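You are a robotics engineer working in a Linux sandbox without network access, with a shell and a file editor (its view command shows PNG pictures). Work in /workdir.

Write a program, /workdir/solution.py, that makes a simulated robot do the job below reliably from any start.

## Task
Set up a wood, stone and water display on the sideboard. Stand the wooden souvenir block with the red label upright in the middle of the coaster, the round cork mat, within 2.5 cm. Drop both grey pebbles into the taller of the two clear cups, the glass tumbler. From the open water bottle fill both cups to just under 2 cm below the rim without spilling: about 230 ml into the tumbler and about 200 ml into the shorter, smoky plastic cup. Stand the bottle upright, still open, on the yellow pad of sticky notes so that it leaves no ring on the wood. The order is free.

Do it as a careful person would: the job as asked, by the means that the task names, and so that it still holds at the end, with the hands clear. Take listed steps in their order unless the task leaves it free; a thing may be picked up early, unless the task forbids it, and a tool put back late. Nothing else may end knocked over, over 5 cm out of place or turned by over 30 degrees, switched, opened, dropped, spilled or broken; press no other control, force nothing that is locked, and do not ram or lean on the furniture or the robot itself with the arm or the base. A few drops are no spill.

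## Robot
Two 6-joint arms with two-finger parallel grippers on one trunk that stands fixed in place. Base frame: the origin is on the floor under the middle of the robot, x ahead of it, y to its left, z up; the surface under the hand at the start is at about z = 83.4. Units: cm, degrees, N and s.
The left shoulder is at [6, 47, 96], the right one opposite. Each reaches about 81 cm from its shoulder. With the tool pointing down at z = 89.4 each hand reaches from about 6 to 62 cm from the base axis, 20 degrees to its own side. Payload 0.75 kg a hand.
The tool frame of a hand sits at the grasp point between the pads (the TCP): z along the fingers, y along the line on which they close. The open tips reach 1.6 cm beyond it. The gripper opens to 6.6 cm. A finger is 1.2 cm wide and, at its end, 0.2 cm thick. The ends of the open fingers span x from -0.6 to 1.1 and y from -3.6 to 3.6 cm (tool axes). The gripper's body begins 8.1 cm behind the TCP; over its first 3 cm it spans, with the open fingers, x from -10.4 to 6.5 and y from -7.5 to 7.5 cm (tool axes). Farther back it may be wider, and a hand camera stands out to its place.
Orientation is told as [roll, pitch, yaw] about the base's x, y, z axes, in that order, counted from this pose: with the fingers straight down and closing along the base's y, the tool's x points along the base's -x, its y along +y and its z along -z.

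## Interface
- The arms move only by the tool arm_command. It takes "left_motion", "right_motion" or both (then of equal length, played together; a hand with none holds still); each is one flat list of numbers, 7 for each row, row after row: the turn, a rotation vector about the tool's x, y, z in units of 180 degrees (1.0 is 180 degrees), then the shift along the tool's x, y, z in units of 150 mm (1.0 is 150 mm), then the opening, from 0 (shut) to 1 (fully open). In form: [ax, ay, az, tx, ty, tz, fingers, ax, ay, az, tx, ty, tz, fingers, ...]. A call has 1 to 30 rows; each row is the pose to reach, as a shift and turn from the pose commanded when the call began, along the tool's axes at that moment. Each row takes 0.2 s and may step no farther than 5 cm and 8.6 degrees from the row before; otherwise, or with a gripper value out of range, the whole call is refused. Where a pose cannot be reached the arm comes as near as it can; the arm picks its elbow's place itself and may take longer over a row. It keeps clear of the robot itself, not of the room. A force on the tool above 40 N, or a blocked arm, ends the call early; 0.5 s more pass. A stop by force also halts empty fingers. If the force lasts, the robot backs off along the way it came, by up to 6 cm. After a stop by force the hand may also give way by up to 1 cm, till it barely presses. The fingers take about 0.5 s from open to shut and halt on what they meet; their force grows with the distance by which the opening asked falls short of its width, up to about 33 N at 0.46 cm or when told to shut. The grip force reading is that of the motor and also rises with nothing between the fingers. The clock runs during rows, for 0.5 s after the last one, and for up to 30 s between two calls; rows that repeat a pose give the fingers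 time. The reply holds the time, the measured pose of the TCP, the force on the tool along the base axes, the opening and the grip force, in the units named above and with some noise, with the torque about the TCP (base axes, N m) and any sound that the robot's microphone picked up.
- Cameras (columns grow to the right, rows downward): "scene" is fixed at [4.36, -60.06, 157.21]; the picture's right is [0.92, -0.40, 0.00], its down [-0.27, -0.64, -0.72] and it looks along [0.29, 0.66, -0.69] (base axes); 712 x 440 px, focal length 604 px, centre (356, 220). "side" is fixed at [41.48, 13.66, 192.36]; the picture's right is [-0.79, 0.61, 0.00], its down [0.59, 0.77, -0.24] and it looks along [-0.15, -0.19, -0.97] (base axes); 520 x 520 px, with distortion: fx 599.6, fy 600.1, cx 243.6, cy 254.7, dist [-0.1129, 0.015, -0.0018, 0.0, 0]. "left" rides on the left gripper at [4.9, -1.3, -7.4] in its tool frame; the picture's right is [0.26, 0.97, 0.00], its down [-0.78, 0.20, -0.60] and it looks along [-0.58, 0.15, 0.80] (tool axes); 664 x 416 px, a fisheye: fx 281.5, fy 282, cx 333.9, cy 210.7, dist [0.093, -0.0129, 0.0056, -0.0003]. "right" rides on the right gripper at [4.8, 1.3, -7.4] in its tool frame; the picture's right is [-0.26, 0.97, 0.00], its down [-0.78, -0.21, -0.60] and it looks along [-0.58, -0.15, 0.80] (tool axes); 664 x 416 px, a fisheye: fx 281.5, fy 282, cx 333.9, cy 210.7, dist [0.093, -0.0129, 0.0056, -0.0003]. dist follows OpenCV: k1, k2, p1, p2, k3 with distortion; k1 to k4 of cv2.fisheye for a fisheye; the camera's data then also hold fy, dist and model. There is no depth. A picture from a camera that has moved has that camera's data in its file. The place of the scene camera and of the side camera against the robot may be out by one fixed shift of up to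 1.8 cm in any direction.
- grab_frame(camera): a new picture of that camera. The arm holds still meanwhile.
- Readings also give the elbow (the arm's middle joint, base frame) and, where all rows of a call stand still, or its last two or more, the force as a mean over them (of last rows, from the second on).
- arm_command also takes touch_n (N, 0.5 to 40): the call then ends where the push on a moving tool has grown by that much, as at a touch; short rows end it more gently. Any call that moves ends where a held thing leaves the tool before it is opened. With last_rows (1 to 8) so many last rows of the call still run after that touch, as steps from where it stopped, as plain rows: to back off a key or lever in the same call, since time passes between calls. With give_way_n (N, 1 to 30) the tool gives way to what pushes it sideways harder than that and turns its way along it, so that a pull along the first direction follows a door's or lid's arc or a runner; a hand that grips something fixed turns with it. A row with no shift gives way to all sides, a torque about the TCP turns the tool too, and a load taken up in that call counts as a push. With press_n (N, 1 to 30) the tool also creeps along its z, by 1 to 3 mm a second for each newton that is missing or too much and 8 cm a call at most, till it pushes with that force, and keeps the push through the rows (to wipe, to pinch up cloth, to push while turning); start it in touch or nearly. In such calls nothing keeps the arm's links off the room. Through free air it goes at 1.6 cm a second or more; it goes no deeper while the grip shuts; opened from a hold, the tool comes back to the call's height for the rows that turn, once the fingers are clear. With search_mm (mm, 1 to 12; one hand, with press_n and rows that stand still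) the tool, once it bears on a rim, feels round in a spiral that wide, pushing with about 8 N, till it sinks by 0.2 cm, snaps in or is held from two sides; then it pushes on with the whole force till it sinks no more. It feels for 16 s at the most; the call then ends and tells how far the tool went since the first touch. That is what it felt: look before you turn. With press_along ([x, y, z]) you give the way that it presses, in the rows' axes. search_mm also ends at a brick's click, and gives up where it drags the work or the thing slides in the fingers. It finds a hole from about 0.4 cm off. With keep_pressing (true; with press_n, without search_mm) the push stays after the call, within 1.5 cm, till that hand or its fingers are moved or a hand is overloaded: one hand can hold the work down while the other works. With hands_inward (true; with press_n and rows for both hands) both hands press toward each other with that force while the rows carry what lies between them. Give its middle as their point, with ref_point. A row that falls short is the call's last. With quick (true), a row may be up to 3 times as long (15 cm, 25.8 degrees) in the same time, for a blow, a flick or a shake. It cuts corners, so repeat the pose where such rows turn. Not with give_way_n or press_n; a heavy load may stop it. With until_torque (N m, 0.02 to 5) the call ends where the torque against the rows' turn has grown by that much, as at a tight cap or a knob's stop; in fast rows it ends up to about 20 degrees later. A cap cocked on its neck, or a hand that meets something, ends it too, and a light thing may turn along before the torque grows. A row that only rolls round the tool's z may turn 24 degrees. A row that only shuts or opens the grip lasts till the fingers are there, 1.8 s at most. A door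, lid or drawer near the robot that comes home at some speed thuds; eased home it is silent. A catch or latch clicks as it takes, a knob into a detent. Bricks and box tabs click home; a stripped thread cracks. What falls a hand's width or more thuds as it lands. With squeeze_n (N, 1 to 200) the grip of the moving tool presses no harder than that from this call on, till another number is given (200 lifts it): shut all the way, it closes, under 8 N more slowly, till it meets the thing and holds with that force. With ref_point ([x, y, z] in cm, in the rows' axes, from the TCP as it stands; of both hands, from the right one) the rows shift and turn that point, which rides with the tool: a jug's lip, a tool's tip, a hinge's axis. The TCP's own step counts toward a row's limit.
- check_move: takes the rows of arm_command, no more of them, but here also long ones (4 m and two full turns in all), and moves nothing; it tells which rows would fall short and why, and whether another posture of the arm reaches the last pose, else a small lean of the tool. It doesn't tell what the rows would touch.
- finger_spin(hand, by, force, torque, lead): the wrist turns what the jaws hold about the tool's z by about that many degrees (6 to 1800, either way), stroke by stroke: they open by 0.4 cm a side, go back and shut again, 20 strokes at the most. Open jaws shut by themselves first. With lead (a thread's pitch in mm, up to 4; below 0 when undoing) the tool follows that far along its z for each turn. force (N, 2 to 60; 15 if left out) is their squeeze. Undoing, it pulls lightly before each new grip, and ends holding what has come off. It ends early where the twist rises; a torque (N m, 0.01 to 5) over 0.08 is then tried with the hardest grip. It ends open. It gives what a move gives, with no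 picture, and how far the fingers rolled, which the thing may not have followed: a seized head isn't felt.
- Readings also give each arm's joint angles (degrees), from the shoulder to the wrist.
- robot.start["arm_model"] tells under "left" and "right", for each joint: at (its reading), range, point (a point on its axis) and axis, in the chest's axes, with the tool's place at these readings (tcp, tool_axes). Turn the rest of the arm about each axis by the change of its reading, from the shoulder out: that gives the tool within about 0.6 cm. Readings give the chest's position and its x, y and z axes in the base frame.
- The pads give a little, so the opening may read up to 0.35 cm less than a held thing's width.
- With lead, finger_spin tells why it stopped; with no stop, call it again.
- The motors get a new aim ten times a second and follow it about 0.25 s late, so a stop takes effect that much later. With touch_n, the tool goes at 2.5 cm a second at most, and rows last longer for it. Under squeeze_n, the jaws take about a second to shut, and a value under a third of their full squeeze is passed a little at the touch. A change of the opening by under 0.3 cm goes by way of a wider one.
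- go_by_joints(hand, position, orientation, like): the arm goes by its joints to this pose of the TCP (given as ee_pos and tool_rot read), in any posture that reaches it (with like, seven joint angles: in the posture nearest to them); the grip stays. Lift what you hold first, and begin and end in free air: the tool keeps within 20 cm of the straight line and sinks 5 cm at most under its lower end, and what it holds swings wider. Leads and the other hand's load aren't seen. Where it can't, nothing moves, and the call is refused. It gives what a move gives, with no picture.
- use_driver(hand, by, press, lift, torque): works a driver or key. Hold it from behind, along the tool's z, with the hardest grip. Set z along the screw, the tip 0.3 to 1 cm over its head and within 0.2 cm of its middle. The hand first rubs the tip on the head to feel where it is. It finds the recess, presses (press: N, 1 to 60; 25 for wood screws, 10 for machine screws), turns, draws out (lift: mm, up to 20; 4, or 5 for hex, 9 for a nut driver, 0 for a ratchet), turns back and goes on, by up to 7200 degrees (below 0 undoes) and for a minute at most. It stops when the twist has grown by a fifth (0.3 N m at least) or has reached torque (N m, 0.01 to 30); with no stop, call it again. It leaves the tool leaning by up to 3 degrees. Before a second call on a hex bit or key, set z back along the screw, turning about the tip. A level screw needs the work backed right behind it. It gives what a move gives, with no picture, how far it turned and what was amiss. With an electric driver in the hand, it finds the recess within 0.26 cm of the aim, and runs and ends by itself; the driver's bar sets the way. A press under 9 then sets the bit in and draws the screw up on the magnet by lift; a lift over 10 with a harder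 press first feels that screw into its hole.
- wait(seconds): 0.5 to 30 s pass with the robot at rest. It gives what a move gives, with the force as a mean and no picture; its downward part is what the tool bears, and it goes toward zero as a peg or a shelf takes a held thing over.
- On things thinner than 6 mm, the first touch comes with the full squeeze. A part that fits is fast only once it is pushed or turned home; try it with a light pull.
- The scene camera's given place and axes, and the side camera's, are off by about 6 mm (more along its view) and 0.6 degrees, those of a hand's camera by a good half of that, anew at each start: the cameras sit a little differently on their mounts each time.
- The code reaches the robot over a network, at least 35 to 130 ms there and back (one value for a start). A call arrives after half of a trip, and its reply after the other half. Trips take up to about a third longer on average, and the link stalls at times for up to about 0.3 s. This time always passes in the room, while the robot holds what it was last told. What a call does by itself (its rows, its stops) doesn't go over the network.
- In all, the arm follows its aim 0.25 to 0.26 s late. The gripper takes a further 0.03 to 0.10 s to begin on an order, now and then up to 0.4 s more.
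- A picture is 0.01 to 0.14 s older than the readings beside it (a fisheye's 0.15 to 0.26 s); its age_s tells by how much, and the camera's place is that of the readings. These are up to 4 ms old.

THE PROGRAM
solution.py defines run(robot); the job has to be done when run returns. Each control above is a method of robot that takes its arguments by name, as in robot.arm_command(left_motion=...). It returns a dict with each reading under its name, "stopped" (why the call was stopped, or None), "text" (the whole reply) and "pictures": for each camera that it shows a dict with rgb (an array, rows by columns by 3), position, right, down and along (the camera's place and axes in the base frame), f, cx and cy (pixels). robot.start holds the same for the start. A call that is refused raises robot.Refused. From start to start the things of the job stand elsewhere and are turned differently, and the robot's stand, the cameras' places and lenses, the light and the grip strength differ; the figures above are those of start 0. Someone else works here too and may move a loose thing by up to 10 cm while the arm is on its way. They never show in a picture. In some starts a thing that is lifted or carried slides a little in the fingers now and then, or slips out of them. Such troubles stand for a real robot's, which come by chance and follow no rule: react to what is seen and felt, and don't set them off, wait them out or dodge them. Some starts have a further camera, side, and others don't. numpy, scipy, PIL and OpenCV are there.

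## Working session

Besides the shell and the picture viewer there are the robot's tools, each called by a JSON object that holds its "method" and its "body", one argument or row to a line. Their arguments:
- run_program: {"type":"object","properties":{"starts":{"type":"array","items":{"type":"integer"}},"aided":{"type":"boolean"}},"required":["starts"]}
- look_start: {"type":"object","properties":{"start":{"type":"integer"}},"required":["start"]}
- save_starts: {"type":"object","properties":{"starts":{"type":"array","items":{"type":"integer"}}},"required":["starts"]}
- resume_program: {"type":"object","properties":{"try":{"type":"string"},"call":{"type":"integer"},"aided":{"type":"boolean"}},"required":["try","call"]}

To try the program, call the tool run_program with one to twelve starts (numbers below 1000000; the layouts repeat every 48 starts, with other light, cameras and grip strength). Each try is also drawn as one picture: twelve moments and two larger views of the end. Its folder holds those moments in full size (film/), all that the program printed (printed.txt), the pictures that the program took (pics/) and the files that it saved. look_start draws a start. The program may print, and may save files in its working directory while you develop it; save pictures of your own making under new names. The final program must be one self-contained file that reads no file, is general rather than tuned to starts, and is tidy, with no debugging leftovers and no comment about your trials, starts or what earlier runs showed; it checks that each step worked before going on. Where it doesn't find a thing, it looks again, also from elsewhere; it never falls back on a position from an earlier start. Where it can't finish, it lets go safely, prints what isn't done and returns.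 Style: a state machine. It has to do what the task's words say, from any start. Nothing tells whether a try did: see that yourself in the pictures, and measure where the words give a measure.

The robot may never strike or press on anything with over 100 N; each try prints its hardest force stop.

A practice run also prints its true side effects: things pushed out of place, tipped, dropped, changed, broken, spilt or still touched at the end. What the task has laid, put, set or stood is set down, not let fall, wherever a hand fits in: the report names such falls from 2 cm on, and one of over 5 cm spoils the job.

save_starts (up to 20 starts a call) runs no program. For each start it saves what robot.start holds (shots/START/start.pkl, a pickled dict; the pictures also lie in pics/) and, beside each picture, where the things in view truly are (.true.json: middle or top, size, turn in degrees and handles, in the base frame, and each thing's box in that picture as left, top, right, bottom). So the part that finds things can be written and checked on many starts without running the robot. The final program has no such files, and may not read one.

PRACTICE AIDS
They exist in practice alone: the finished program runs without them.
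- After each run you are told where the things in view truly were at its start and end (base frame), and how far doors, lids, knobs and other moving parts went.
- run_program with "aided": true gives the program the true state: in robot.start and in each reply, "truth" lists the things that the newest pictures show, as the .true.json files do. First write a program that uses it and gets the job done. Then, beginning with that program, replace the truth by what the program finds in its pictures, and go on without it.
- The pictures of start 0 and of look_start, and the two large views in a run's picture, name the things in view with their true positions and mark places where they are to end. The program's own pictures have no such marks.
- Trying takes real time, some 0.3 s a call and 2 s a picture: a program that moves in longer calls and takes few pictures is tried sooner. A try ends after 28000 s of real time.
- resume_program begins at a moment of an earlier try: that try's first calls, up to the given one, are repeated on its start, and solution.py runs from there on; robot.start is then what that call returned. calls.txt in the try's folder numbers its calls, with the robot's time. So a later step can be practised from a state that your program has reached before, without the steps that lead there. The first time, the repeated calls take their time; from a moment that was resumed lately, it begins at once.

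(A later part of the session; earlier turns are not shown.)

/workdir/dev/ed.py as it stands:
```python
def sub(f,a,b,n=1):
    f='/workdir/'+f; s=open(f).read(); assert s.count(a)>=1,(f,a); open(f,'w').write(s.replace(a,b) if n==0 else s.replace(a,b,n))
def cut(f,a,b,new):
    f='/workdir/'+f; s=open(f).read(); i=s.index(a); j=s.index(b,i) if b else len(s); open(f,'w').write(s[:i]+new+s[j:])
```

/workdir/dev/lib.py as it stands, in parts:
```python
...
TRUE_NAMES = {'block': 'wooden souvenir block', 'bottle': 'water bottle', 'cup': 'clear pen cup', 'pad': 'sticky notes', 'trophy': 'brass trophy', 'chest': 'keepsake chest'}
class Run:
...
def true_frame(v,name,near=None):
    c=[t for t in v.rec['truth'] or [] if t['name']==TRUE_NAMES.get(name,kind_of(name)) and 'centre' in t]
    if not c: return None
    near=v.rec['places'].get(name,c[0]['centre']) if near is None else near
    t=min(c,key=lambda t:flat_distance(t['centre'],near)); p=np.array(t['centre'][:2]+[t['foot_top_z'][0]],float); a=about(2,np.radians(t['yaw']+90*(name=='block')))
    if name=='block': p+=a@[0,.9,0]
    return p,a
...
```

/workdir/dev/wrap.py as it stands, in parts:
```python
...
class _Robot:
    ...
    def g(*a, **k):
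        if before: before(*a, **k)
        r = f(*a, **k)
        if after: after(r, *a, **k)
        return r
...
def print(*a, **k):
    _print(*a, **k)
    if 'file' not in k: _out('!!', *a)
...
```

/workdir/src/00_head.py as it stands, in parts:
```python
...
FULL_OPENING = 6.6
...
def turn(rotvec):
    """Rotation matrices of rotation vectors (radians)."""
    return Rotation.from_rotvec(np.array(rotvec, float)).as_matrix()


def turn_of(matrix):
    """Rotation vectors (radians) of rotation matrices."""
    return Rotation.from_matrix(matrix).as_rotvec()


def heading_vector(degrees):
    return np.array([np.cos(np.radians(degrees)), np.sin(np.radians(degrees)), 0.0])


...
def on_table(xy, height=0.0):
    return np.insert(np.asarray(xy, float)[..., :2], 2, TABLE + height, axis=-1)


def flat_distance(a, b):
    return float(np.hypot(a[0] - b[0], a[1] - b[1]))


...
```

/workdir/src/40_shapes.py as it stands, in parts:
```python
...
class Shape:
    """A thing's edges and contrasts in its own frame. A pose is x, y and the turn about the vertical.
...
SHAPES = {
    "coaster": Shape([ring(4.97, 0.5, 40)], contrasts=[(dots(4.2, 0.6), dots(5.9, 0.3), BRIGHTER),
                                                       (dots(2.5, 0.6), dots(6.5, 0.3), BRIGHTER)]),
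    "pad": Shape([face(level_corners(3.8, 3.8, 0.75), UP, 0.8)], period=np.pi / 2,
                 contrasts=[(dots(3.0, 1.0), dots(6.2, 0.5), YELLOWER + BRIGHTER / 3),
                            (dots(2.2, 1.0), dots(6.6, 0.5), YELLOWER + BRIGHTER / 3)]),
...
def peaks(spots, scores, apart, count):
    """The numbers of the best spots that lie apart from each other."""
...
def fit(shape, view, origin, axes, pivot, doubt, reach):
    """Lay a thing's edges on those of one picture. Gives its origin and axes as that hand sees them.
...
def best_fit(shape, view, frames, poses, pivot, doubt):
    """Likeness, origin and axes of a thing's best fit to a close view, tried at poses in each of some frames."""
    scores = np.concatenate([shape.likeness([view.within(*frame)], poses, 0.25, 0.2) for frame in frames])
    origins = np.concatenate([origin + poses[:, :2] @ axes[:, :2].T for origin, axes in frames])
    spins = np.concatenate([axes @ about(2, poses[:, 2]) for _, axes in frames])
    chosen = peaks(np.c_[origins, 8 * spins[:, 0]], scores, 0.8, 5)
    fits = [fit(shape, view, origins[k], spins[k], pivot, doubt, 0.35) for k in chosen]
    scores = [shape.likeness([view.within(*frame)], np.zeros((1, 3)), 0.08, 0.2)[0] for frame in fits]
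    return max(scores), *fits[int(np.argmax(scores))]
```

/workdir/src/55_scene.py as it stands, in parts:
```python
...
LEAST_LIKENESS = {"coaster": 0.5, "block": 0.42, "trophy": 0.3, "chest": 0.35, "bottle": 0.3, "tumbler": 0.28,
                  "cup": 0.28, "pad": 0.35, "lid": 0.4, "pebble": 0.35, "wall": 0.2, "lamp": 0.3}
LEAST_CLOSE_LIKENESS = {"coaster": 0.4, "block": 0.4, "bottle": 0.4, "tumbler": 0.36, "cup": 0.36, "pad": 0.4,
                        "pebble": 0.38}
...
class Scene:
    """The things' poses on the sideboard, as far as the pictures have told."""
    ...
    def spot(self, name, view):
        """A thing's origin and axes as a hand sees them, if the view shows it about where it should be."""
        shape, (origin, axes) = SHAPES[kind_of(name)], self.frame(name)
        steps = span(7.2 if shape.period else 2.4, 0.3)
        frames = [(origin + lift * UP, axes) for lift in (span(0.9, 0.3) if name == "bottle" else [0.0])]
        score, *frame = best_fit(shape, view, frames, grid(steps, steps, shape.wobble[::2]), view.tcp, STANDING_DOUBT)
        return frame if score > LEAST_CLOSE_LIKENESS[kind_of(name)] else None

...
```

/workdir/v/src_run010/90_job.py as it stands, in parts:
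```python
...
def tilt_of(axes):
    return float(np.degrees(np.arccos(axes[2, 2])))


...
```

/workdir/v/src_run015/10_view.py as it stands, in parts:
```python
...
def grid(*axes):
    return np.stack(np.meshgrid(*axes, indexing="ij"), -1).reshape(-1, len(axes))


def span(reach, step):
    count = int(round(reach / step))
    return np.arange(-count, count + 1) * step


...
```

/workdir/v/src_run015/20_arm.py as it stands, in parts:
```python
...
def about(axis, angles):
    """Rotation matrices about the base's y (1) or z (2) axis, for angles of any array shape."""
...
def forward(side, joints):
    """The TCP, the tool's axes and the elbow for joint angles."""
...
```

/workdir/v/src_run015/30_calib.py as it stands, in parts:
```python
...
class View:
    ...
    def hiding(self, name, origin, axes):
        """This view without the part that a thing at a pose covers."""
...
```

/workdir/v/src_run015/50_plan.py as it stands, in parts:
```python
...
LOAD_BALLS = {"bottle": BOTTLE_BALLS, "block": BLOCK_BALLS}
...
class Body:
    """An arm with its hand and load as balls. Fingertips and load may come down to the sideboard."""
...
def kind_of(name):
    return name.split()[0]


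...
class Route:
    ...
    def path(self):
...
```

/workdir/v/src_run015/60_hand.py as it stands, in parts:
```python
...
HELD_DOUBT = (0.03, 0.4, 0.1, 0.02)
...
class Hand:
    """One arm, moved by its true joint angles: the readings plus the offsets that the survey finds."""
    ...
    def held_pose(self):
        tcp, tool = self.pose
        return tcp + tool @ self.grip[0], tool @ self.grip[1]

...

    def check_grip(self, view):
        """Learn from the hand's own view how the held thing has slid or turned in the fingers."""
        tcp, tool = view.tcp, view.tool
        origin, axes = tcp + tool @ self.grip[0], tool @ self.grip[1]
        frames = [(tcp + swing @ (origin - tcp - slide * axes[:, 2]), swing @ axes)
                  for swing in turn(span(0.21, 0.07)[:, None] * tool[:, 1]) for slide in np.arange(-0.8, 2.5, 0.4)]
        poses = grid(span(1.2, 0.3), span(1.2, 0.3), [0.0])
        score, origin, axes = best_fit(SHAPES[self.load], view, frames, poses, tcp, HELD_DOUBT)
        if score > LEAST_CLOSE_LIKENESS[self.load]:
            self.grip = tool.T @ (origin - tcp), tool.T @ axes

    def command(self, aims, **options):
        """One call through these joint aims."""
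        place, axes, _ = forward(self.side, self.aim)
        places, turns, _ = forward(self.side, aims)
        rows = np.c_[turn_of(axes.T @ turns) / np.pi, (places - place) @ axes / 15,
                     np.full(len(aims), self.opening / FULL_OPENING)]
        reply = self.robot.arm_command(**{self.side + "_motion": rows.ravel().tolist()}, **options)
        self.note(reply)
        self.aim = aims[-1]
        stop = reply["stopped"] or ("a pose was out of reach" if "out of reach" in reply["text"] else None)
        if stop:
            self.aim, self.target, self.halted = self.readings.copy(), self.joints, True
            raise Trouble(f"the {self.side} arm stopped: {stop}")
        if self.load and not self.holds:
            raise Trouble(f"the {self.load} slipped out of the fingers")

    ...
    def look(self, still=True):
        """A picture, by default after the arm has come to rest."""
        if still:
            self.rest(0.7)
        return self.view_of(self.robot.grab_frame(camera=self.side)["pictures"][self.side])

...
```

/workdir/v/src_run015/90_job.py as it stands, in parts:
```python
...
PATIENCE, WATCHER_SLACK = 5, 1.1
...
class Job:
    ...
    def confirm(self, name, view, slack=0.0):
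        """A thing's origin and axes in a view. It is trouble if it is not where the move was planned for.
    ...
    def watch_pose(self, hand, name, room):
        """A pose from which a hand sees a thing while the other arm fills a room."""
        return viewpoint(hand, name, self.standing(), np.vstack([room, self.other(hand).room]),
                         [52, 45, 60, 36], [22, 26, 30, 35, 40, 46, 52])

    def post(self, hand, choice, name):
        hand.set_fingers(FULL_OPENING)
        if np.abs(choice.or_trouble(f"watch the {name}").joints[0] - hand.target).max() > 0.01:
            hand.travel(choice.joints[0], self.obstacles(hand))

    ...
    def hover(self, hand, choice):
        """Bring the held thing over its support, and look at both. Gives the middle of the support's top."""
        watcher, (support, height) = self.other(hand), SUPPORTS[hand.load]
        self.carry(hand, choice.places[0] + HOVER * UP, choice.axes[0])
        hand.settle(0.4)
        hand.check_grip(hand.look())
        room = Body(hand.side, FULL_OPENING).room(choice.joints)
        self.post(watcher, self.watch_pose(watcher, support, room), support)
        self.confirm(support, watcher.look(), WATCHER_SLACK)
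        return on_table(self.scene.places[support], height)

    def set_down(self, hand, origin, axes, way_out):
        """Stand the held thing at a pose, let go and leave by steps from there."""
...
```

```bash
cd /workdir && python - <<'E'
exec(open('/workdir/dev/ed.py').read())
sub('src/55_scene.py','"pad": 0.35,','"pad": 0.5,')
cut('src/60_hand.py','    def check_grip(self, view):','    def command(','''    def check_grip(self, view):
        """Learn from a view how the held thing has slid or swung in the fingers. The other hand's tells the swing only."""
        own = view.side == self.side
        tcp, tool = (view.tcp, view.tool) if own else self.pose
        origin, axes = tcp + tool @ self.grip[0], tool @ self.grip[1]
        frames = [(tcp + swing @ (origin - tcp - slide * axes[:, 2]), swing @ axes)
                  for swing in turn(span(0.28, 0.07)[:, None] * tool[:, 1]) for slide in np.arange(-0.8, 2.5, 0.4)]
        poses = grid(span(1.2, 0.3), span(1.2, 0.3), [0.0])
        score, origin, axes = best_fit(SHAPES[self.load], view, frames, poses, tcp, HELD_DOUBT)
        if score > LEAST_CLOSE_LIKENESS[self.load]:
            seen = tool.T @ (origin - tcp), tool.T @ axes
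            swing = about(1, turn_of(seen[1] @ self.grip[1].T)[1])
            self.grip = seen if own else (swing @ self.grip[0], swing @ self.grip[1])

''')
cut('src/90_job.py','''        hand.check_grip(hand.look())
        room = Body''','        return on_table(self.scene.places[support]','''        room = Body(hand.side, FULL_OPENING).room(choice.joints)
        self.post(watcher, self.watch_pose(watcher, support, room), support)
        view = watcher.look()
        self.confirm(support, view, WATCHER_SLACK)
        hand.check_grip(view if hand.load == "block" else hand.look())
''')
E
cat > dev/t59.py <<'E'
exec(open('/workdir/dev/lib.py').read())
L=[]; _l=Shape.likeness
def lk(*a,**k):
    r=_l(*a,**k)
    if len(r)==1: L.append(r[0])
    return r
Shape.likeness=lk
ims=[];lab=[]
for d in sorted(glob.glob('runs/'+sys.argv[1])):
    if not os.path.exists(d+'/log.pkl') or not os.path.exists(d+'/pics'): continue
    R=Run(d.split('/')[1]); H=[e for e in R.events if e['kind']=='held' and e['name']=='block']; C=[e for e in R.events if e['kind']=='spot' and e['name']=='coaster']
    if not H or not C: continue
    v=R.view(C[0]['view']); L.clear(); n='block'
    side=[s for s,l in v.rec['loads'].items() if l[0]==n][0]; h=Hand.__new__(Hand); h.side=side; h.load=n; h.grip=g=H[0]['grip']; h.readings=v.rec['loads'][side][2]; h.offsets=np.zeros(6)
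    h.check_grip(v); o,a=h.held_pose(); tt=[t for t in v.rec['truth'] or [] if t['name']==TRUE_NAMES[n] and 'centre' in t]
    print(R.name[-3:],np.sort(L)[::-1],'swing',np.degrees(turn_of(g[1].T@h.grip[1])).round(1),'tilt %.1f'%tilt_of(a),*((tt[0]['tilt'],'err',o+a@[0,-.9,6.25]-tt[0]['centre']) if tt else ()))
E
python dev/t59.py '01[35]_*'; python dev/t48.py '01[35]_*' block 60 | cut -c1-120
```

```text
116 [0.49 0.49 0.48 0.37 0.37] swing [ 0.9 -0.   0. ] tilt 0.8 0 err [ 0.09 -0.27  0.01]
117 [0.37 0.37 0.35 0.33 0.29] swing [0. 0. 0.] tilt 0.5 1 err [-0.14  0.18 -0.39]
118 [0.46 0.45 0.44 0.39 0.34] swing [-12.1   0.   -0.1] tilt 12.1 11 err [0.18 1.1  0.48]
119 [0.4  0.4  0.34 0.32 0.29] swing [-0.9  0.  -0. ] tilt 1.2 1 err [-0.2  -0.23 -0.02]
120 [0.5  0.48 0.47 0.43 0.43] swing [ 1.1 -0.  -0. ] tilt 1.3 0 err [-0.37  1.01  0.22]
121 [0.53 0.52 0.49 0.43 0.41] swing [-2.9 -0.  -0. ] tilt 3.0 2 err [ 0.37  0.16 -0.77]
122 [0.53 0.52 0.52 0.46 0.39] swing [ 0.3 -0.  -0. ] tilt 0.4 0 err [ 0.18  1.23 -0.27]
124 [0.39 0.34 0.3  0.29 0.19] swing [0. 0. 0.] tilt 0.4 1 err [-0.41 -1.93  0.14]
127 [0.51 0.51 0.49 0.42 0.41] swing [ 1.8 -0.   0. ] tilt 2.0 0 err [-0.08 -0.49  0.06]
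128 [0.47 0.43 0.43 0.4  0.4 ] swing [-6.9  0.  -0.1] tilt 7.4 1 err [-0.14  0.6   0.05]
130 [0.42 0.39 0.37 0.35 0.33] swing [5.7 0.  0.2] tilt 5.3 2 err [ 0.01 -0.37  0.42]
131 [0.57 0.55 0.55 0.54 0.44] swing [-6.2 -0.  -0.1] tilt 6.5 1 err [0.07 0.2  0.24]
132 [0.56 0.51 0.43 0.4  0.34] swing [0.1 0.  0. ] tilt 0.3 1 err [-0.39  0.47 -0.2 ]
133 [0.42 0.41 0.41 0.37 0.32] swing [ 1.8 -0.   0. ] tilt 1.3 1 err [ 0.21 -0.39  0.54]
134 [0.34 0.34 0.33 0.31 0.25] swing [0. 0. 0.] tilt 0.2 0 err [ 0.71 -0.29  0.06]
135 [0.5  0.47 0.44 0.42 0.41] swing [-0. -0.  0.] tilt 0.0 1 err [ 0.1   0.26 -0.46]
116 block v12 pick_block rng 26 [0.59 0.56 0.53 0.5  0.41] err [-0.17 -0.31  0.08] was [-0.17 -0.29  0.03] 0.7s
117 block v12 pick_block rng 19 [0.52 0.52 0.51 0.43 0.4 ] err [ 0.02 -0.11 -0.38] was [ 0.03 -0.   -0.41] 0.7s
118 block v12 pick_block rng 27 [0.58 0.58 0.56 0.42 0.4 ] err [0.4  0.99 0.26] was [0.42 1.02 0.23] 0.7s
119 block v12 pick_block rng 19 [0.51 0.43 0.38 0.35 0.35] err [-0.4  -0.31 -0.13] was [-0.4  -0.31 -0.13] 0.7s
120 block v12 pick_block rng 26 [0.56 0.56 0.45 0.42 0.34] err [-0.54  0.75  0.12] was [-0.53  0.76  0.12] 0.7s
121 block v12 pick_block rng 27 [0.61 0.57 0.53 0.41 0.25] err [ 0.33  0.66 -0.32] was [ 0.33  0.69 -0.14] 0.7s
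122 block v12 pick_block rng 27 [0.62 0.62 0.62 0.45 0.44] err [ 0.05  1.04 -0.34] was [ 0.04  1.03 -0.22] 0.7s
124 block v12 pick_block rng 19 [0.59 0.58 0.57 0.45 0.45] err [-0.76 -0.71  0.14] was [6.   2.1  0.13] 0.7s
124 block v15 pick_block rng 19 [0.55 0.53 0.47 0.46 0.4 ] err [-0.76 -0.73 -0.01] was [-0.75 -2.11  0.09] 0.7s
127 block v12 pick_block rng 27 [0.57 0.57 0.43 0.37 0.32] err [-0.69 -0.33 -0.03] was [-0.7  -0.34  0.03] 0.7s
128 block v12 pick_block rng 18 [0.57 0.57 0.48 0.38 0.36] err [-0.32  0.09 -0.17] was [-0.3   0.09 -0.17] 0.7s
128 block v13 pick_block rng 15 [0.46 0.38 0.37 0.37 0.35] err [-0.29  0.12 -0.16] was [-0.26  0.12 -0.15] 0.7s
129 block v12 pick_block rng 19 [0.34 0.32 0.32 0.3  0.28] err None was [-0.57 -0.23 -0.11] 0.7s
129 block v13 pick_block rng 15 [0.36 0.33 0.32 0.32 0.27] err None was [-0.46  0.03 -0.25] 0.6s
129 block v14 pick_block rng 20 [0.44 0.43 0.37 0.36 0.33] err [-0.44 -0.08 -0.19] was [-0.47 -0.12 -0.16] 0.6s
129 block v15 pick_block rng 15 [0.45 0.37 0.33 0.31 0.16] err [-0.23 -0.1  -0.15] was None 0.7s
130 block v12 pick_block rng 27 [0.5  0.49 0.42 0.41 0.4 ] err [-0.04 -0.46 -0.31] was [-0.04 -0.21 -0.01] 0.6s
130 block v13 pick_block rng 23 [0.48 0.47 0.44 0.41 0.37] err [-0.06 -0.59 -0.35] was [-0.06 -0.87  0.07] 0.6s
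131 block v12 pick_block rng 19 [0.56 0.46 0.45 0.43 0.28] err [ 0.3  -0.3   0.25] was [ 0.28 -0.3   0.25] 0.6s
131 block v13 pick_block rng 15 [0.49 0.47 0.43 0.42 0.39] err [ 0.27 -0.24  0.36] was [ 0.38 -0.3   0.21] 0.6s
132 block v12 pick_block rng 27 [0.6  0.59 0.56 0.44 0.38] err [-0.61  0.85 -0.13] was [-0.62  0.84 -0.09] 0.6s
132 block v13 pick_block rng 24 [0.62 0.61 0.48 0.45 0.29] err [-0.61  0.67  0.01] was [-0.64  0.63  0.06] 0.6s
133 block v12 pick_block rng 19 [0.55 0.55 0.48 0.45 0.44] err [ 0.19 -0.38  0.22] was [ 0.16 -0.38  0.21] 0.6s
133 block v13 pick_block rng 15 [0.53 0.51 0.43 0.38 0.38] err [ 0.17 -0.43  0.1 ] was [ 0.21 -0.42  0.12] 0.6s
134 block v12 pick_block rng 19 [0.55 0.54 0.47 0.4  0.4 ] err [ 0.38 -0.27 -0.19] was [ 0.28 -0.21  0.08] 0.6s
134 block v13 pick_block rng 15 [0.5  0.38 0.36 0.35 0.33] err [ 0.29 -0.16  0.01] was [ 0.31 -0.17 -0.02] 0.6s
135 block v12 pick_block rng 26 [0.63 0.61 0.59 0.48 0.42] err [ 0.23  0.07 -0.29] was [ 0.26  0.02 -0.18] 0.6s
135 block v13 pick_block rng 23 [0.56 0.48 0.47 0.41 0.36] err [ 0.22  0.33 -0.02] was [ 0.16  0.29 -0.34] 0.6s
```

```bash
cd /workdir && python - <<'E'
exec(open('/workdir/dev/ed.py').read())
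cut('src/60_hand.py','        """Learn from a view how the held thing has slid','        own = view','''        """Learn from a view how the held thing has slid in the fingers. The other hand's tells only a large swing."""
''')
cut('src/60_hand.py','        if score > LEAST_CLOSE_LIKENESS[self.load]:','    def command(','''        swing = turn_of(tool.T @ axes @ self.grip[1].T)[1]
        if score > LEAST_CLOSE_LIKENESS[self.load] and own:
            self.grip = tool.T @ (origin - tcp), tool.T @ axes
        elif score > LEAST_CLOSE_LIKENESS[self.load] and abs(swing) > 0.15:
            self.grip = about(1, swing) @ self.grip[0], about(1, swing) @ self.grip[1]

''')
sub('src/55_scene.py','"block": 0.4, "bottle": 0.4','"block": 0.37, "bottle": 0.4')
E
./build.sh && cp -r src v/src_run016
```

```text
2099 lines
```

{"method": "run_program", "body": {
  "starts": [128,129,130],
  "aided": true
}}

```text
start 128: the program ran to its end; ended at 417 s after 337 calls; force stops 0; side effects: none; picture: runs/016_start128/film.png
truly, at the start (base frame, cm): wooden souvenir block middle [28.8, 4.9, 89.7], turned -90.0 degrees; coaster top [32.5, 23.9, 84.0], turned 156.0 degrees; pebble middle [37.6, -27.5, 84.1], turned -94.0 degrees; tumbler middle [32.2, -11.8, 88.0], turned 80.0 degrees; pebble middle [27.0, -22.9, 84.1], turned 57.0 degrees; water bottle middle [38.1, -35.5, 94.1], turned -174.0 degrees; clear pen cup middle [50.1, -8.3, 87.2], turned -81.0 degrees; sticky notes middle [52.4, -29.3, 83.9], turned -73.0 degrees; model ship middle [45.3, 63.0, 103.6], turned -90.0 degrees; forest picture block middle [39.5, 54.7, 87.4], turned -90.0 degrees; lid middle [47.0, -38.7, 84.1], turned -90.0 degrees; keepsake chest lid middle [50.4,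 21.1, 95.4], turned to -0.0 degrees (shut 0.0, open 92.0); camera middle [48.5, 16.7, 101.1], turned -90.0 degrees; coaster middle [32.5, 23.9, 83.7], turned 156.0 degrees; brass trophy middle [50.0, 5.4, 93.1], turned -90.0 degrees; keepsake chest middle [50.7, 21.1, 89.0], turned -90.0 degrees
truly, at the end (base frame, cm): wooden souvenir block middle [28.8, 4.9, 89.7], turned -90.0 degrees; coaster top [32.5, 23.9, 84.0], turned 156.0 degrees; pebble middle [34.2, -11.6, 85.3], turned -44.0 degrees; tumbler middle [32.2, -11.8, 88.0], turned 80.0 degrees; pebble middle [32.5, -9.9, 85.3], turned 115.0 degrees; water bottle middle [52.2, -29.6, 95.1], turned -173.0 degrees; clear pen cup middle [50.1, -8.3, 87.2], turned -81.0 degrees; sticky notes middle [52.4, -29.3, 83.9], turned -73.0 degrees; model ship middle [45.3, 63.0, 103.6], turned -90.0 degrees; right light bar button middle [52.2, -54.3, 95.6], slid to -0.0 (shut 0.0, open 0.3); lid middle [47.0, -38.7, 84.1], turned -90.0 degrees; coaster middle [32.5, 23.9, 83.7], turned 156.0 degrees; camera middle [48.5, 16.7, 101.1], turned -90.0 degrees; keepsake chest lid middle [50.4, 21.1, 95.4], turned to -0.0 degrees (shut 0.0, open 92.0)
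truly, parts that move: keepsake chest lid turns from 0 (shut) to 92 (open) degrees: -0 at the start, -0 to -0 on the way, -0 at the end; right light bar button slides from 0 (shut) to 3 (open) mm: -0 at the start, -0 to -0 on the way, -0 at the end; keepsake chest drawer slides from 0 (shut) to 90 (open) mm: 0 at the start, 0 to 0 on the way, 0 at the end; sideboard drawer slides from 0 (shut) to 195 (open) mm: 0 at the start, 0 to 0 on the way, 0 at the end
Trouble: the block is not where it was.
Trouble: the block is not where it was.
Trouble: the block is not where it was.
Trouble: the block is not where it was.
Trouble: the block is not where it was.
Not done: stand the block on the coaster.

start 129: the program ran to its end; ended at 345 s after 300 calls; force stops 0; side effects: none; picture: runs/016_start129/film.png
truly, at the start (base frame, cm): wooden souvenir block middle [28.8, -2.0, 89.7], turned -90.0 degrees; coaster top [31.4, 16.3, 84.0], turned 70.0 degrees; pebble middle [36.8, -24.1, 84.1], turned -33.0 degrees; tumbler middle [34.0, -17.0, 88.0], turned -90.0 degrees; pebble middle [34.0, -35.2, 84.1], turned -149.0 degrees; water bottle middle [43.7, -36.5, 94.1], turned 155.0 degrees; clear pen cup middle [50.4, -15.4, 87.2], turned -58.0 degrees; sticky notes middle [54.1, -27.0, 83.9], turned -93.0 degrees; model ship middle [45.2, 63.0, 103.6], turned -90.0 degrees; forest picture block middle [39.5, 54.7, 87.4], turned -90.0 degrees; right light bar button middle [52.2, -54.3, 95.6], slid to -0.0 (shut 0.0, open 0.3); lid middle [47.0, -45.0, 84.1], turned -90.0 degrees; keepsake chest lid middle [50.4, 14.8, 95.4], turned to -0.0 degrees (shut 0.0, open 92.0); camera middle [48.5, 10.4, 101.1], turned -90.0 degrees; coaster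 middle [31.4, 16.3, 83.7], turned 70.0 degrees
truly, at the end (base frame, cm): wooden souvenir block middle [31.1, 15.7, 90.3], turned -89.0 degrees; coaster top [31.5, 16.2, 84.0], turned 72.0 degrees; pebble middle [35.2, -18.9, 85.3], turned 52.0 degrees; tumbler middle [34.0, -17.0, 88.0], turned -90.0 degrees; pebble middle [33.1, -18.9, 85.6], turned 53.0 degrees; water bottle middle [54.1, -26.2, 95.1], turned 155.0 degrees; clear pen cup middle [50.4, -15.4, 87.2], turned -58.0 degrees; sticky notes middle [54.1, -27.0, 83.9], turned -93.0 degrees; model ship middle [45.2, 63.0, 103.6], turned -90.0 degrees; right light bar button middle [52.2, -54.3, 95.6], slid to -0.0 (shut 0.0, open 0.3); forest picture block middle [39.5, 54.7, 87.4], turned -90.0 degrees; lid middle [47.0, -45.0, 84.1], turned -90.0 degrees; coaster middle [31.5, 16.2, 83.7], turned 72.0 degrees; keepsake chest lid middle [50.4, 14.8, 95.4], turned to -0.0 degrees (shut 0.0, open 92.0)
truly, parts that move: right light bar button slides from 0 (shut) to 3 (open) mm: -0 at the start, -0 to -0 on the way, -0 at the end; keepsake chest lid turns from 0 (shut) to 92 (open) degrees: -0 at the start, -0 to -0 on the way, -0 at the end; keepsake chest drawer slides from 0 (shut) to 90 (open) mm: 0 at the start, 0 to 0 on the way, 0 at the end; sideboard drawer slides from 0 (shut) to 195 (open) mm: 0 at the start, 0 to 0 on the way, 0 at the end

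start 130: the program ran to its end; ended at 382 s after 322 calls; force stops 0; side effects: none; picture: runs/016_start130/film.png
truly, at the start (base frame, cm): wooden souvenir block middle [39.9, 3.1, 89.7], turned -90.0 degrees; coaster top [31.0, 21.7, 84.0], turned 122.0 degrees; pebble middle [36.5, -21.3, 84.1], turned 22.0 degrees; tumbler middle [29.7, -9.9, 88.0], turned 92.0 degrees; pebble middle [41.1, -12.0, 84.1], turned 62.0 degrees; water bottle middle [43.8, -27.9, 94.1], turned -17.0 degrees; clear pen cup middle [50.5, -9.3, 87.2], turned 108.0 degrees; sticky notes middle [54.5, -34.4, 83.9], turned 5.0 degrees; model ship middle [45.3, 68.0, 103.6], turned -90.0 degrees; forest picture block middle [39.5, 59.7, 87.4], turned -90.0 degrees; lid middle [47.0, -39.7, 84.1], turned -90.0 degrees; keepsake chest lid middle [50.4, 20.1, 95.4], turned to -0.0 degrees (shut 0.0, open 92.0); camera middle [48.5, 15.7, 101.1], turned -90.0 degrees; right light bar button middle [52.2, -49.3, 95.6], slid to -0.0 (shut 0.0, open 0.3); coaster middle [31.0, 21.7, 83.7], turned 122.0 degrees; brass trophy middle [50.0, 4.4, 93.1], turned -90.0 degrees
truly, at the end (base frame, cm): wooden souvenir block middle [30.7, 21.4, 90.3], turned -106.0 degrees; coaster top [31.0, 21.7, 84.0], turned 122.0 degrees; pebble middle [31.6, -9.1, 85.2], turned 147.0 degrees; tumbler middle [29.7, -9.9, 88.0], turned 92.0 degrees; pebble middle [29.3, -9.4, 85.3], turned 88.0 degrees; water bottle middle [54.0, -33.9, 95.1], turned -16.0 degrees; clear pen cup middle [50.5, -9.3, 87.2], turned 108.0 degrees; sticky notes middle [54.5, -34.4, 83.9], turned 5.0 degrees; right light bar button middle [52.2, -49.3, 95.6], slid to -0.0 (shut 0.0, open 0.3); model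 ship middle [45.3, 68.0, 103.6], turned -90.0 degrees; forest picture block middle [39.5, 59.7, 87.4], turned -90.0 degrees; lid middle [47.0, -39.7, 84.1], turned -90.0 degrees; coaster middle [31.0, 21.7, 83.7], turned 122.0 degrees; camera middle [48.5, 15.7, 101.1], turned -90.0 degrees; keepsake chest lid middle [50.4, 20.1, 95.4], turned to -0.0 degrees (shut 0.0, open 92.0)
truly, parts that move: keepsake chest lid turns from 0 (shut) to 92 (open) degrees: -0 at the start, -0 to -0 on the way, -0 at the end; right light bar button slides from 0 (shut) to 3 (open) mm: -0 at the start, -0 to -0 on the way, -0 at the end; keepsake chest drawer slides from 0 (shut) to 90 (open) mm: 0 at the start, 0 to 0 on the way, 0 at the end; sideboard drawer slides from 0 (shut) to 195 (open) mm: 0 at the start, 0 to 0 on the way, 0 at the end
```

```bash
cd /workdir; sed -n '/== pick_block/,/== pick_pebble/p' runs/016_start128/dev.txt | grep -E 'spot|refind|grasp the' | cut -c12-175 | head -14; for s in 129 130; do echo "# $s"; grep -E 'spot|held|refind|inside|calm|grasp r|real' runs/016_start$s/dev.txt | cut -c12-165; done
```

```text
  choice grasp the block cost 2.5 2 q [ 48.   4. 120.  41.  36. -72.]
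  spot block v12 left range 18 scores [0.56 0.56 0.51 0.35 0.37] err [-0.18  0.11 -0.18] yaw 2 tilt 0.3
  spot block v13 left range 15 scores [0.38 0.37 0.36 0.33 0.28] err [ 4.05 -4.49  0.13] yaw 9 tilt 1.1
  refind block [14, 15]  0.64[28.3  5.8 -0. ] 0.64[28.3  5.9 -0. ] 0.64[28.3  5.8 -0. ]; -> [28.32  5.76 -0.02] truth [28.8  5.8 83.4]
  choice grasp the block cost 2.2 2 q [ 47.   4. 120.  41.  37. -73.]
  spot block v16 left range 18 scores [0.51 0.51 0.45 0.35 0.35] err [-0.34  0.12 -0.25] yaw -0 tilt 0.8
  spot block v17 left range 14 scores [0.38 0.37 0.37 0.3  0.31] err [ 4.17 -6.23  0.06] yaw 8 tilt 1.5
  refind block [18, 19]  0.64[28.4  5.8 -0. ] 0.64[28.4  5.9 -0. ] 0.64[28.4  5.9 -0. ]; -> [28.36  5.82 -0.  ] truth [28.8  5.8 83.4]
  choice grasp the block cost 2.2 2 q [ 47.   4. 120.  41.  36. -73.]
  spot block v20 left range 18 scores [0.55 0.3  0.46 0.39 0.42] err [-0.3   0.11 -0.21] yaw -0 tilt 0.2
  spot block v21 left range 15 scores [0.38 0.34 0.37 0.32 0.4 ] err [ 3.8  -5.03  0.16] yaw 6 tilt 1.3
  refind block [22, 23]  0.64[28.3  5.9  0. ] 0.64[28.4  5.9  0. ] 0.64[28.4  5.8  0. ]; -> [28.35  5.86  0.04] truth [28.8  5.8 83.4]
  choice grasp the block cost 2.2 2 q [ 48.   3. 121.  40.  34. -69.]
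  spot block v24 left range 18 scores [0.54 0.44 0.29 0.29 0.38] err [-0.31  0.13 -0.17] yaw 0 tilt 0.7
# 129
  spot block v12 left range 18 scores [0.53 0.47 0.45 0.3  0.4 ] err [-0.27 -0.32 -0.09] yaw 0 tilt 0.7
  spot block v13 left range 15 scores [0.5  0.1  0.46 0.38 0.36] err [-0.25 -0.34 -0.15] yaw 0 tilt 1.1
  spot coaster v14 right range 26 scores [0.67 0.66 0.63 0.6  0.52] err [-0.41 -0.89  0.1 ] yaw 0 tilt 0.4
  held v14 [0.13 0.14 0.13 0.13 0.05] change [0. 0. 0.] [0. 0. 0.] tilt 0.3 w 4.95 true tilt 1 centre err [-0.1  -0.22 -0.11]
  refind block [15, 16]  0.60[30.8 16.6  0.1] 0.60[30.8 16.7  0.1] 0.60[30.8 16.7  0.1]; 0.62[30.8 16.8  0.1] 0.62[30.8 16.8  0.1] 0.61[30.7 16.8  0.1]; -
  spot coaster v15 left range 34 scores [0.58 0.57 0.6  0.51 0.3 ] err [-0.28  0.16  0.15] yaw 0 tilt 0.4
  spot pebble 1 v17 right range 18 scores [0.71 0.55 0.48 0.24 0.05] err [-1.07 -0.28 -0.32] yaw 120 tilt 0.0
  spot pebble 1 v18 right range 13 scores [0.53 0.45 0.41 0.15 0.09] err [-1.18 -0.26 -0.22] yaw 120 tilt 0.0
  grasp right err [0.08 0.05 0.02] 0.3deg F [4. 0. 8.] w 1.91
  spot tumbler v19 right range 24 scores [0.45 0.49 0.38 0.2  0.34] err [-1.27 -0.41  0.13] yaw 0 tilt 0.4
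  spot tumbler v20 right range 20 scores [0.64 0.38 0.24 0.28 0.17] err [-1.06 -0.31 -0.35] yaw 0 tilt 0.2
  spot tumbler v21 right range 22 scores [0.62 0.35 0.29 0.17 0.3 ] err [-0.96 -0.26 -0.52] yaw -0 tilt 0.5
  inside v21 1
  spot pebble 2 v22 right range 17 scores [0.66 0.54 0.55 0.36 0.37] err [-0.93 -0.41 -0.03] yaw 150 tilt 0.0
  spot pebble 2 v23 right range 13 scores [0.62 0.47 0.48 0.27 0.29] err [-0.99 -0.51 -0.03] yaw 148 tilt 0.0
  grasp right err [ 0.1   0.03 -0.05] 0.2deg F [-6. -2.  4.] w 2.19
  spot tumbler v24 right range 23 scores [0.48 0.33 0.29 0.15 0.26] err [-1.09 -0.11 -0.31] yaw 0 tilt 0.1
  spot tumbler v25 right range 19 scores [0.67 0.35 0.38 0.24 0.28] err [-0.96 -0.25 -0.49] yaw -0 tilt 0.2
  spot tumbler v26 right range 22 scores [0.59 0.44 0.44 0.33 0.26] err [-0.86 -0.18 -0.57] yaw -0 tilt 0.2
  inside v26 2
  spot bottle v27 right range 21 scores [0.61 0.61 0.58 0.3  0.59] err [-1.21 -1.18 -0.19] yaw 0 tilt 0.2
  spot bottle v28 right range 18 scores [0.63 0.6  0.5  0.56 0.58] err [-1.21 -1.02 -0.26] yaw 0 tilt 0.2
  spot bottle v29 right range 15 scores [0.59 0.51 0.54 0.45 0.4 ] err [-1.18 -0.89 -0.31] yaw 0 tilt 0.2
  grasp right err [ 0.02  0.04 -0.  ] 0.5deg F [5. 2. 5.] w 5.87
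  held v30 [0.62 0.6  0.56 0.62 0.5 ] change [ 0.55 -0.02  0.28] [-0.2 -1.7 -0. ] tilt 1.3 w 5.87 true tilt 1 centre err [-0.84 -0.92 -0.04]
  spot tumbler v31 left range 26 scores [0.59 0.56 0.33 0.32 0.26] err [-0.22  0.04 -0.07] yaw -0 tilt 0.4
  held v32 [0.63 0.62 0.62 0.49 0.47] change [-0.09  0.03 -0.02] [ 0.2  0.3 -0. ] tilt 44.1 w 5.88 true tilt 44 centre err [-0.67 -0.98  0.13]
  spot tumbler v33 left range 26 scores [0.58 0.58 0.32 0.58 0.31] err [-0.31  0.09 -0.06] yaw -0 tilt 0.4
  level v43 tilt 46.6 46 peak 7.20 (0.55) est 7.23+-0.10 bias -0.5 ease 28 content 253 prior 7.37 calm
  held v44 [0.62 0.6  0.62 0.44 0.46] change [0.02 0.04 0.01] [ 0.1 -0.1  0. ] tilt 46.4 w 5.85 true tilt 46 centre err [-0.66 -1.03  0.09]
  spot cup v45 left range 32 scores [0.49 0.49 0.47 0.42 0.42] err [-0.58  0.34  0.04] yaw -0 tilt 0.4
  held v46 [0.64 0.64 0.63 0.47 0.53] change [ 0.09 -0.03  0.02] [-0.2 -0.4 -0. ] tilt 45.2 w 5.85 true tilt 45 centre err [-0.7  -0.98 -0.24]
  spot cup v47 left range 32 scores [0.44 0.46 0.44 0.38 0.22] err [-0.17 -0.36 -0.24] yaw -0 tilt 0.4
  level v56 tilt 46.0 46 peak 5.75 (0.75) est 5.74+-0.11 bias -0.4 ease 26 content 52 prior 5.64 calm
  spot pad v57 left range 40 scores [0.59 0.61 0.61 0.61 0.59] err [-0.45  0.08  0.02] yaw -3 tilt 0.1
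  held v58 [0.62 0.61 0.61 0.49 0.44] change [-0.04 -0.04 -0.01] [-0.1  0.1 -0. ] tilt 0.2 w 5.81 true tilt 1 centre err [-0.77 -1.02 -0.24]
  refind bottle [59, 60]  0.63[ 53.8 -26.5   0. ]; 0.60[ 53.4 -26.5   0. ]; -> [ 53.82 -26.49   0.  ] truth [ 54.1 -26.2  84.4]
  spot pad v59 right range 38 scores [0.67 0.67 0.67 0.55 0.65] err [-0.8  -0.34  0.16] yaw -3 tilt 0.2
eal 489 s, cpu 49 s, pictures 61
# 130
  spot block v12 right range 27 scores [0.42 0.5  0.39 0.39 0.55] err [-0.05  0.34 -0.43] yaw -0 tilt 0.4
  spot block v13 right range 23 scores [0.51 0.41 0.48 0.5  0.43] err [-0.14  0.03 -0.39] yaw -0 tilt 0.6
  grasp right err [-0.06  0.11  0.04] 0.3deg F [-8. -9.  1.] w 0.97
  spot coaster v14 left range 26 scores [0.74 0.66 0.74 0.32 0.55] err [-0.41  1.39 -0.13] yaw 0 tilt 0.2
  held v14 [0.19 0.14 0.19 0.1  0.21] change [0. 0. 0.] [0. 0. 0.] tilt 0.3 w 0.97 true tilt 1 centre err [-0.24  0.28 -0.02]
  refind block [15, 16]  0.63[30.9 23.4 -0.2] 0.62[30.8 23.4 -0.2]; 0.61[30.8 23.4 -0.2] 0.61[30.7 23.4 -0.2] 0.61[30.8 23.3 -0.2]; -> [30.9  23.39 -0.22]
  spot coaster v15 left range 34 scores [0.61 0.61 0.61 0.35 0.33] err [-0.63  0.86 -0.09] yaw 0 tilt 0.2
  spot pebble 1 v17 right range 18 scores [0.71 0.64 0.6  0.06 0.03] err [-0.21  0.13 -0.22] yaw 150 tilt 0.0
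  spot pebble 1 v18 right range 13 scores [0.55 0.55 0.46 0.33 0.09] err [-0.47  0.09 -0.23] yaw -151 tilt 0.0
  grasp right err [-0.08  0.1  -0.1 ] 0.4deg F [-1. -1.  5.] w 2.06
  spot tumbler v19 right range 23 scores [0.54 0.49 0.35 0.29 0.27] err [ 0.07  0.26 -0.27] yaw -0 tilt 0.8
  spot tumbler v20 right range 20 scores [0.53 0.3  0.29 0.25 0.24] err [-0.28  0.2  -0.24] yaw -0 tilt 0.2
  spot tumbler v21 right range 22 scores [0.58 0.27 0.35 0.24 0.27] err [-0.24  0.19 -0.2 ] yaw -0 tilt 0.2
  inside v21 1
  spot pebble 2 v22 right range 19 scores [0.66 0.6  0.48 0.56 0.27] err [-0.62  0.12  0.09] yaw -178 tilt 0.1
  spot pebble 2 v23 right range 14 scores [0.7  0.6  0.4  0.43 0.48] err [-0.67  0.13  0.04] yaw -176 tilt 0.1
  grasp right err [0.09 0.2  0.05] 0.7deg F [-2.  2.  6.] w 1.92
  spot tumbler v24 right range 24 scores [0.52 0.58 0.38 0.24 0.33] err [-0.34  0.21 -0.35] yaw -0 tilt 0.6
  spot tumbler v25 right range 20 scores [0.48 0.43 0.33 0.34 0.3 ] err [-0.14  0.17 -0.33] yaw -0 tilt 0.2
  spot tumbler v26 right range 22 scores [0.52 0.37 0.38 0.23 0.24] err [-0.2  0.3 -0.3] yaw -0 tilt 0.2
  inside v26 1
  refind pebble 2 [27, 28, 29] ; -> [29.56 -9.73  0.  ] truth [29.3 -9.4 84.6]
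  spot bottle v30 right range 22 scores [0.58 0.55 0.58 0.54 0.4 ] err [-0.54 -0.23 -0.36] yaw 0 tilt 0.2
  spot bottle v31 right range 19 scores [0.6  0.59 0.6  0.46 0.6 ] err [-0.53 -0.18 -0.35] yaw -0 tilt 0.3
  spot bottle v32 right range 16 scores [0.6  0.54 0.5  0.49 0.33] err [-0.47 -0.15 -0.39] yaw -0 tilt 0.3
  grasp right err [ 0.03  0.06 -0.01] 0.6deg F [-1.  4.  2.] w 5.90
  held v33 [0.6  0.52 0.63 0.57 0.42] change [ 0.25 -0.01  0.16] [ 0.1  0.2 -0. ] tilt 0.4 w 5.90 true tilt 1 centre err [-0.09 -0.14 -0.26]
  spot tumbler v34 left range 26 scores [0.57 0.19 0.34 0.22 0.15] err [ 0.17  0.94 -0.37] yaw 0 tilt 1.3
  held v35 [0.6  0.62 0.6  0.44 0.43] change [0.06 0.04 0.01] [ 0.2 -0.4 -0. ] tilt 44.4 w 5.92 true tilt 44 centre err [-0.04 -0.14 -0.03]
  spot tumbler v36 left range 26 scores [0.6  0.2  0.33 0.34 0.3 ] err [ 0.17  0.92 -0.37] yaw 0 tilt 1.1
  level v45 tilt 46.5 46 peak 7.50 (0.50) est 7.42+-0.13 bias 0.1 ease 26 content 246 prior 7.35 calm
  held v46 [0.57 0.57 0.39 0.58 0.45] change [-0.08 -0.02 -0.01] [-0.2  0.4 -0. ] tilt 46.4 w 5.88 true tilt 46 centre err [-0.02 -0.11 -0.02]
  spot cup v47 left range 29 scores [0.44 0.37 0.35 0.43 0.29] err [-0.35  1.31 -0.24] yaw -0 tilt 0.3
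  held v48 [0.62 0.62 0.56 0.62 0.52] change [ 0.33 -0.02  0.07] [-0.1 -1.6  0. ] tilt 45.3 w 5.88 true tilt 45 centre err [-0.15  0.07 -0.34]
  spot cup v49 left range 29 scores [0.43 0.34 0.3  0.4  0.24] err [-0.41  1.31 -0.22] yaw -0 tilt 0.4
  level v57 tilt 45.8 45 peak 5.65 (0.78) est 5.63+-0.09 bias -0.1 ease 26 content 47 prior 5.64 calm
  spot pad v58 left range 40 scores [0.66 0.66 0.66 0.65 0.65] err [-0.92  1.52 -0.05] yaw 8 tilt 0.1
  held v59 [0.62 0.61 0.61 0.5  0.51] change [ 0.01 -0.02  0.01] [-0.1 -0.1 -0. ] tilt 0.0 w 5.85 true tilt 1 centre err [-0.01 -0.   -0.4 ]
  refind bottle [60, 61]  0.71[ 54.2 -33.8   0. ]; 0.58[ 53.9 -33.8   0. ]; -> [ 54.15 -33.78   0.  ] truth [ 54.  -33.9  84.4]
  spot pad v60 right range 38 scores [0.64 0.64 0.64 0.64 0.63] err [-0.6  -0.08  0.06] yaw 6 tilt 0.1
eal 506 s, cpu 50 s, pictures 62
```

```bash
cd /workdir && python - <<'E'
exec(open('/workdir/dev/ed.py').read())
cut('src/40_shapes.py','    chosen = peaks(np.c_[origins','    fits = [fit(','''    spots, astray = np.c_[origins, 8 * spins[:, 0]], np.linalg.norm(origins - np.median(origins, 0), axis=1)
    chosen = set(peaks(spots, scores, 0.8, 4) + peaks(spots, scores - 0.12 * astray, 0.45, 5))
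''')
E
cat > dev/t60.py <<'E'
# replay spots, compact: t60.py RUNS kinds [shift]  (shift: pretend the thing was known to be elsewhere)
import os
os.environ['OMP_NUM_THREADS']=os.environ['OPENBLAS_NUM_THREADS']='1'
exec(open('/workdir/dev/lib.py').read())
import multiprocessing; cv2.setNumThreads(1)
L=[]; _l=Shape.likeness
def lk(*a,**k):
    r=_l(*a,**k)
    if len(r)==1: L.append(r[0])
    return r
Shape.likeness=lk
def one(d):
    R=Run(d.split('/')[1]); out=[]; rng=np.random.default_rng(R.start)
    for e in R.events:
        if e['kind']=='spot' and kind_of(e['name']) in sys.argv[2].split(','):
            v=R.view(e['view']); S=Scene(); S.places={k:p.copy() for k,p in v.rec['places'].items()}; n=e['name']; L.clear()
            if v.rec['state'] in('check_stand','check_pebble') or n not in S.places: continue
            t=true_frame(v,n)
            if t is None or flat_distance(t[0],S.places[n])>2.5 or (n=='block' and abs(S.places[n][2])>2): continue
            for side,(load,grip,q) in v.rec['loads'].items():
                if load in LOAD_BALLS and load!=n: tcp,tool,_=forward(side,q); v=v.hiding(load,tcp+tool@grip[0],tool@grip[1])
            if len(sys.argv)>3: S.places[n][:2]+=heading_vector(rng.uniform(0,360))[:2]*rng.uniform(4,10)
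            r=S.spot(n,v); s=np.sort(L)[::-1]
            out.append((kind_of(n),R.name[:3]+'/'+R.name[-3:]+'v%d'%v.number,s[0],(s>s[0]-.04).sum(),flat_distance(r[0],t[0]) if r else -1,flat_distance(r[0],S.places[n]) if r else -1))
    return out
if __name__=='__main__':
    with multiprocessing.Pool(2) as P: A=[x for o in P.map(one,[d for d in sorted(glob.glob('runs/'+sys.argv[1])) if os.path.exists(d+'/log.pkl') and os.path.exists(d+'/pics')],1) for x in o]
    for k in sys.argv[2].split(','):
        a=[x for x in A if x[0]==k]
        if len(sys.argv)>3: print(k,len(a),'accepted:',' '.join('%s %.2f'%(x[1],x[2]) for x in a if 0<=x[5]<2.2),'| false scores',np.sort([x[2] for x in a if not 0<=x[4]<1.8])[::-1][:8])
        else: print(k,len(a),'median %.2f'%np.median([x[2] for x in a]),'single hits',sum(x[3]==1 for x in a),'lowest:',' '.join('%s %.2f'%(x[1],x[2]) for x in sorted(a,key=lambda x:x[2])[:5]),'| bad:',' '.join('%s %.2f e%.1f'%(x[1],x[2],x[4]) for x in a if not 0<=x[4]<1.8))
E
time python dev/t60.py '01[356]_*' block,pebble,tumbler,cup,bottle,pad,coaster; python dev/t60.py '01[356]_*' block,pebble,tumbler,cup,bottle,pad,coaster shift
```

```text
block 38 median 0.55 single hits 1 lowest: 016/128v25 0.42 016/128v29 0.43 016/128v13 0.43 016/128v17 0.44 016/128v21 0.45 | bad: 
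pebble 32 median 0.67 single hits 6 lowest: 013/118v16 0.49 016/128v35 0.51 016/129v18 0.53 013/121v19 0.54 013/121v22 0.56 | bad: 
tumbler 54 median 0.60 single hits 9 lowest: 016/130v25 0.48 016/129v24 0.48 016/128v37 0.50 013/117v20 0.52 013/121v23 0.52 | bad: 
cup 28 median 0.48 single hits 0 lowest: 013/117v39 0.39 013/117v41 0.43 016/128v60 0.43 016/130v47 0.45 016/128v58 0.45 | bad: 
bottle 27 median 0.60 single hits 1 lowest: 013/119v40 0.52 013/122v36 0.56 013/121v26 0.57 013/117v23 0.57 013/118v22 0.58 | bad: 
pad 13 median 0.67 single hits 0 lowest: 013/118v51 0.62 016/129v57 0.62 013/121v51 0.65 013/127v53 0.66 013/124v52 0.66 | bad: 013/118v51 0.62 e2.7
coaster 18 median 0.70 single hits 0 lowest: 013/116v13 0.64 015/130v15 0.67 013/119v13 0.67 016/129v14 0.68 013/122v13 0.68 | bad: 
block 38 accepted: 016/128v21 0.39 | false scores [0.4  0.39 0.38 0.37 0.33 0.32 0.28 0.28]
pebble 32 accepted: 013/118v19 0.39 | false scores [0.5  0.47 0.39 0.36 0.34 0.31 0.29 0.29]
tumbler 54 accepted:  | false scores [0.46 0.31 0.31 0.3  0.28 0.28 0.27 0.27]
cup 28 accepted:  | false scores [0.36 0.36 0.3  0.29 0.26 0.24 0.23 0.23]
bottle 27 accepted:  | false scores [0.38 0.36 0.31 0.28 0.27 0.27 0.26 0.25]
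pad 13 accepted:  | false scores [0.63 0.62 0.43]
coaster 18 accepted:  | false scores [0.32 0.26 0.25 0.24 0.2  0.2  0.19 0.19]
real	0m46.154s
user	1m26.548s
sys	0m2.340s
```

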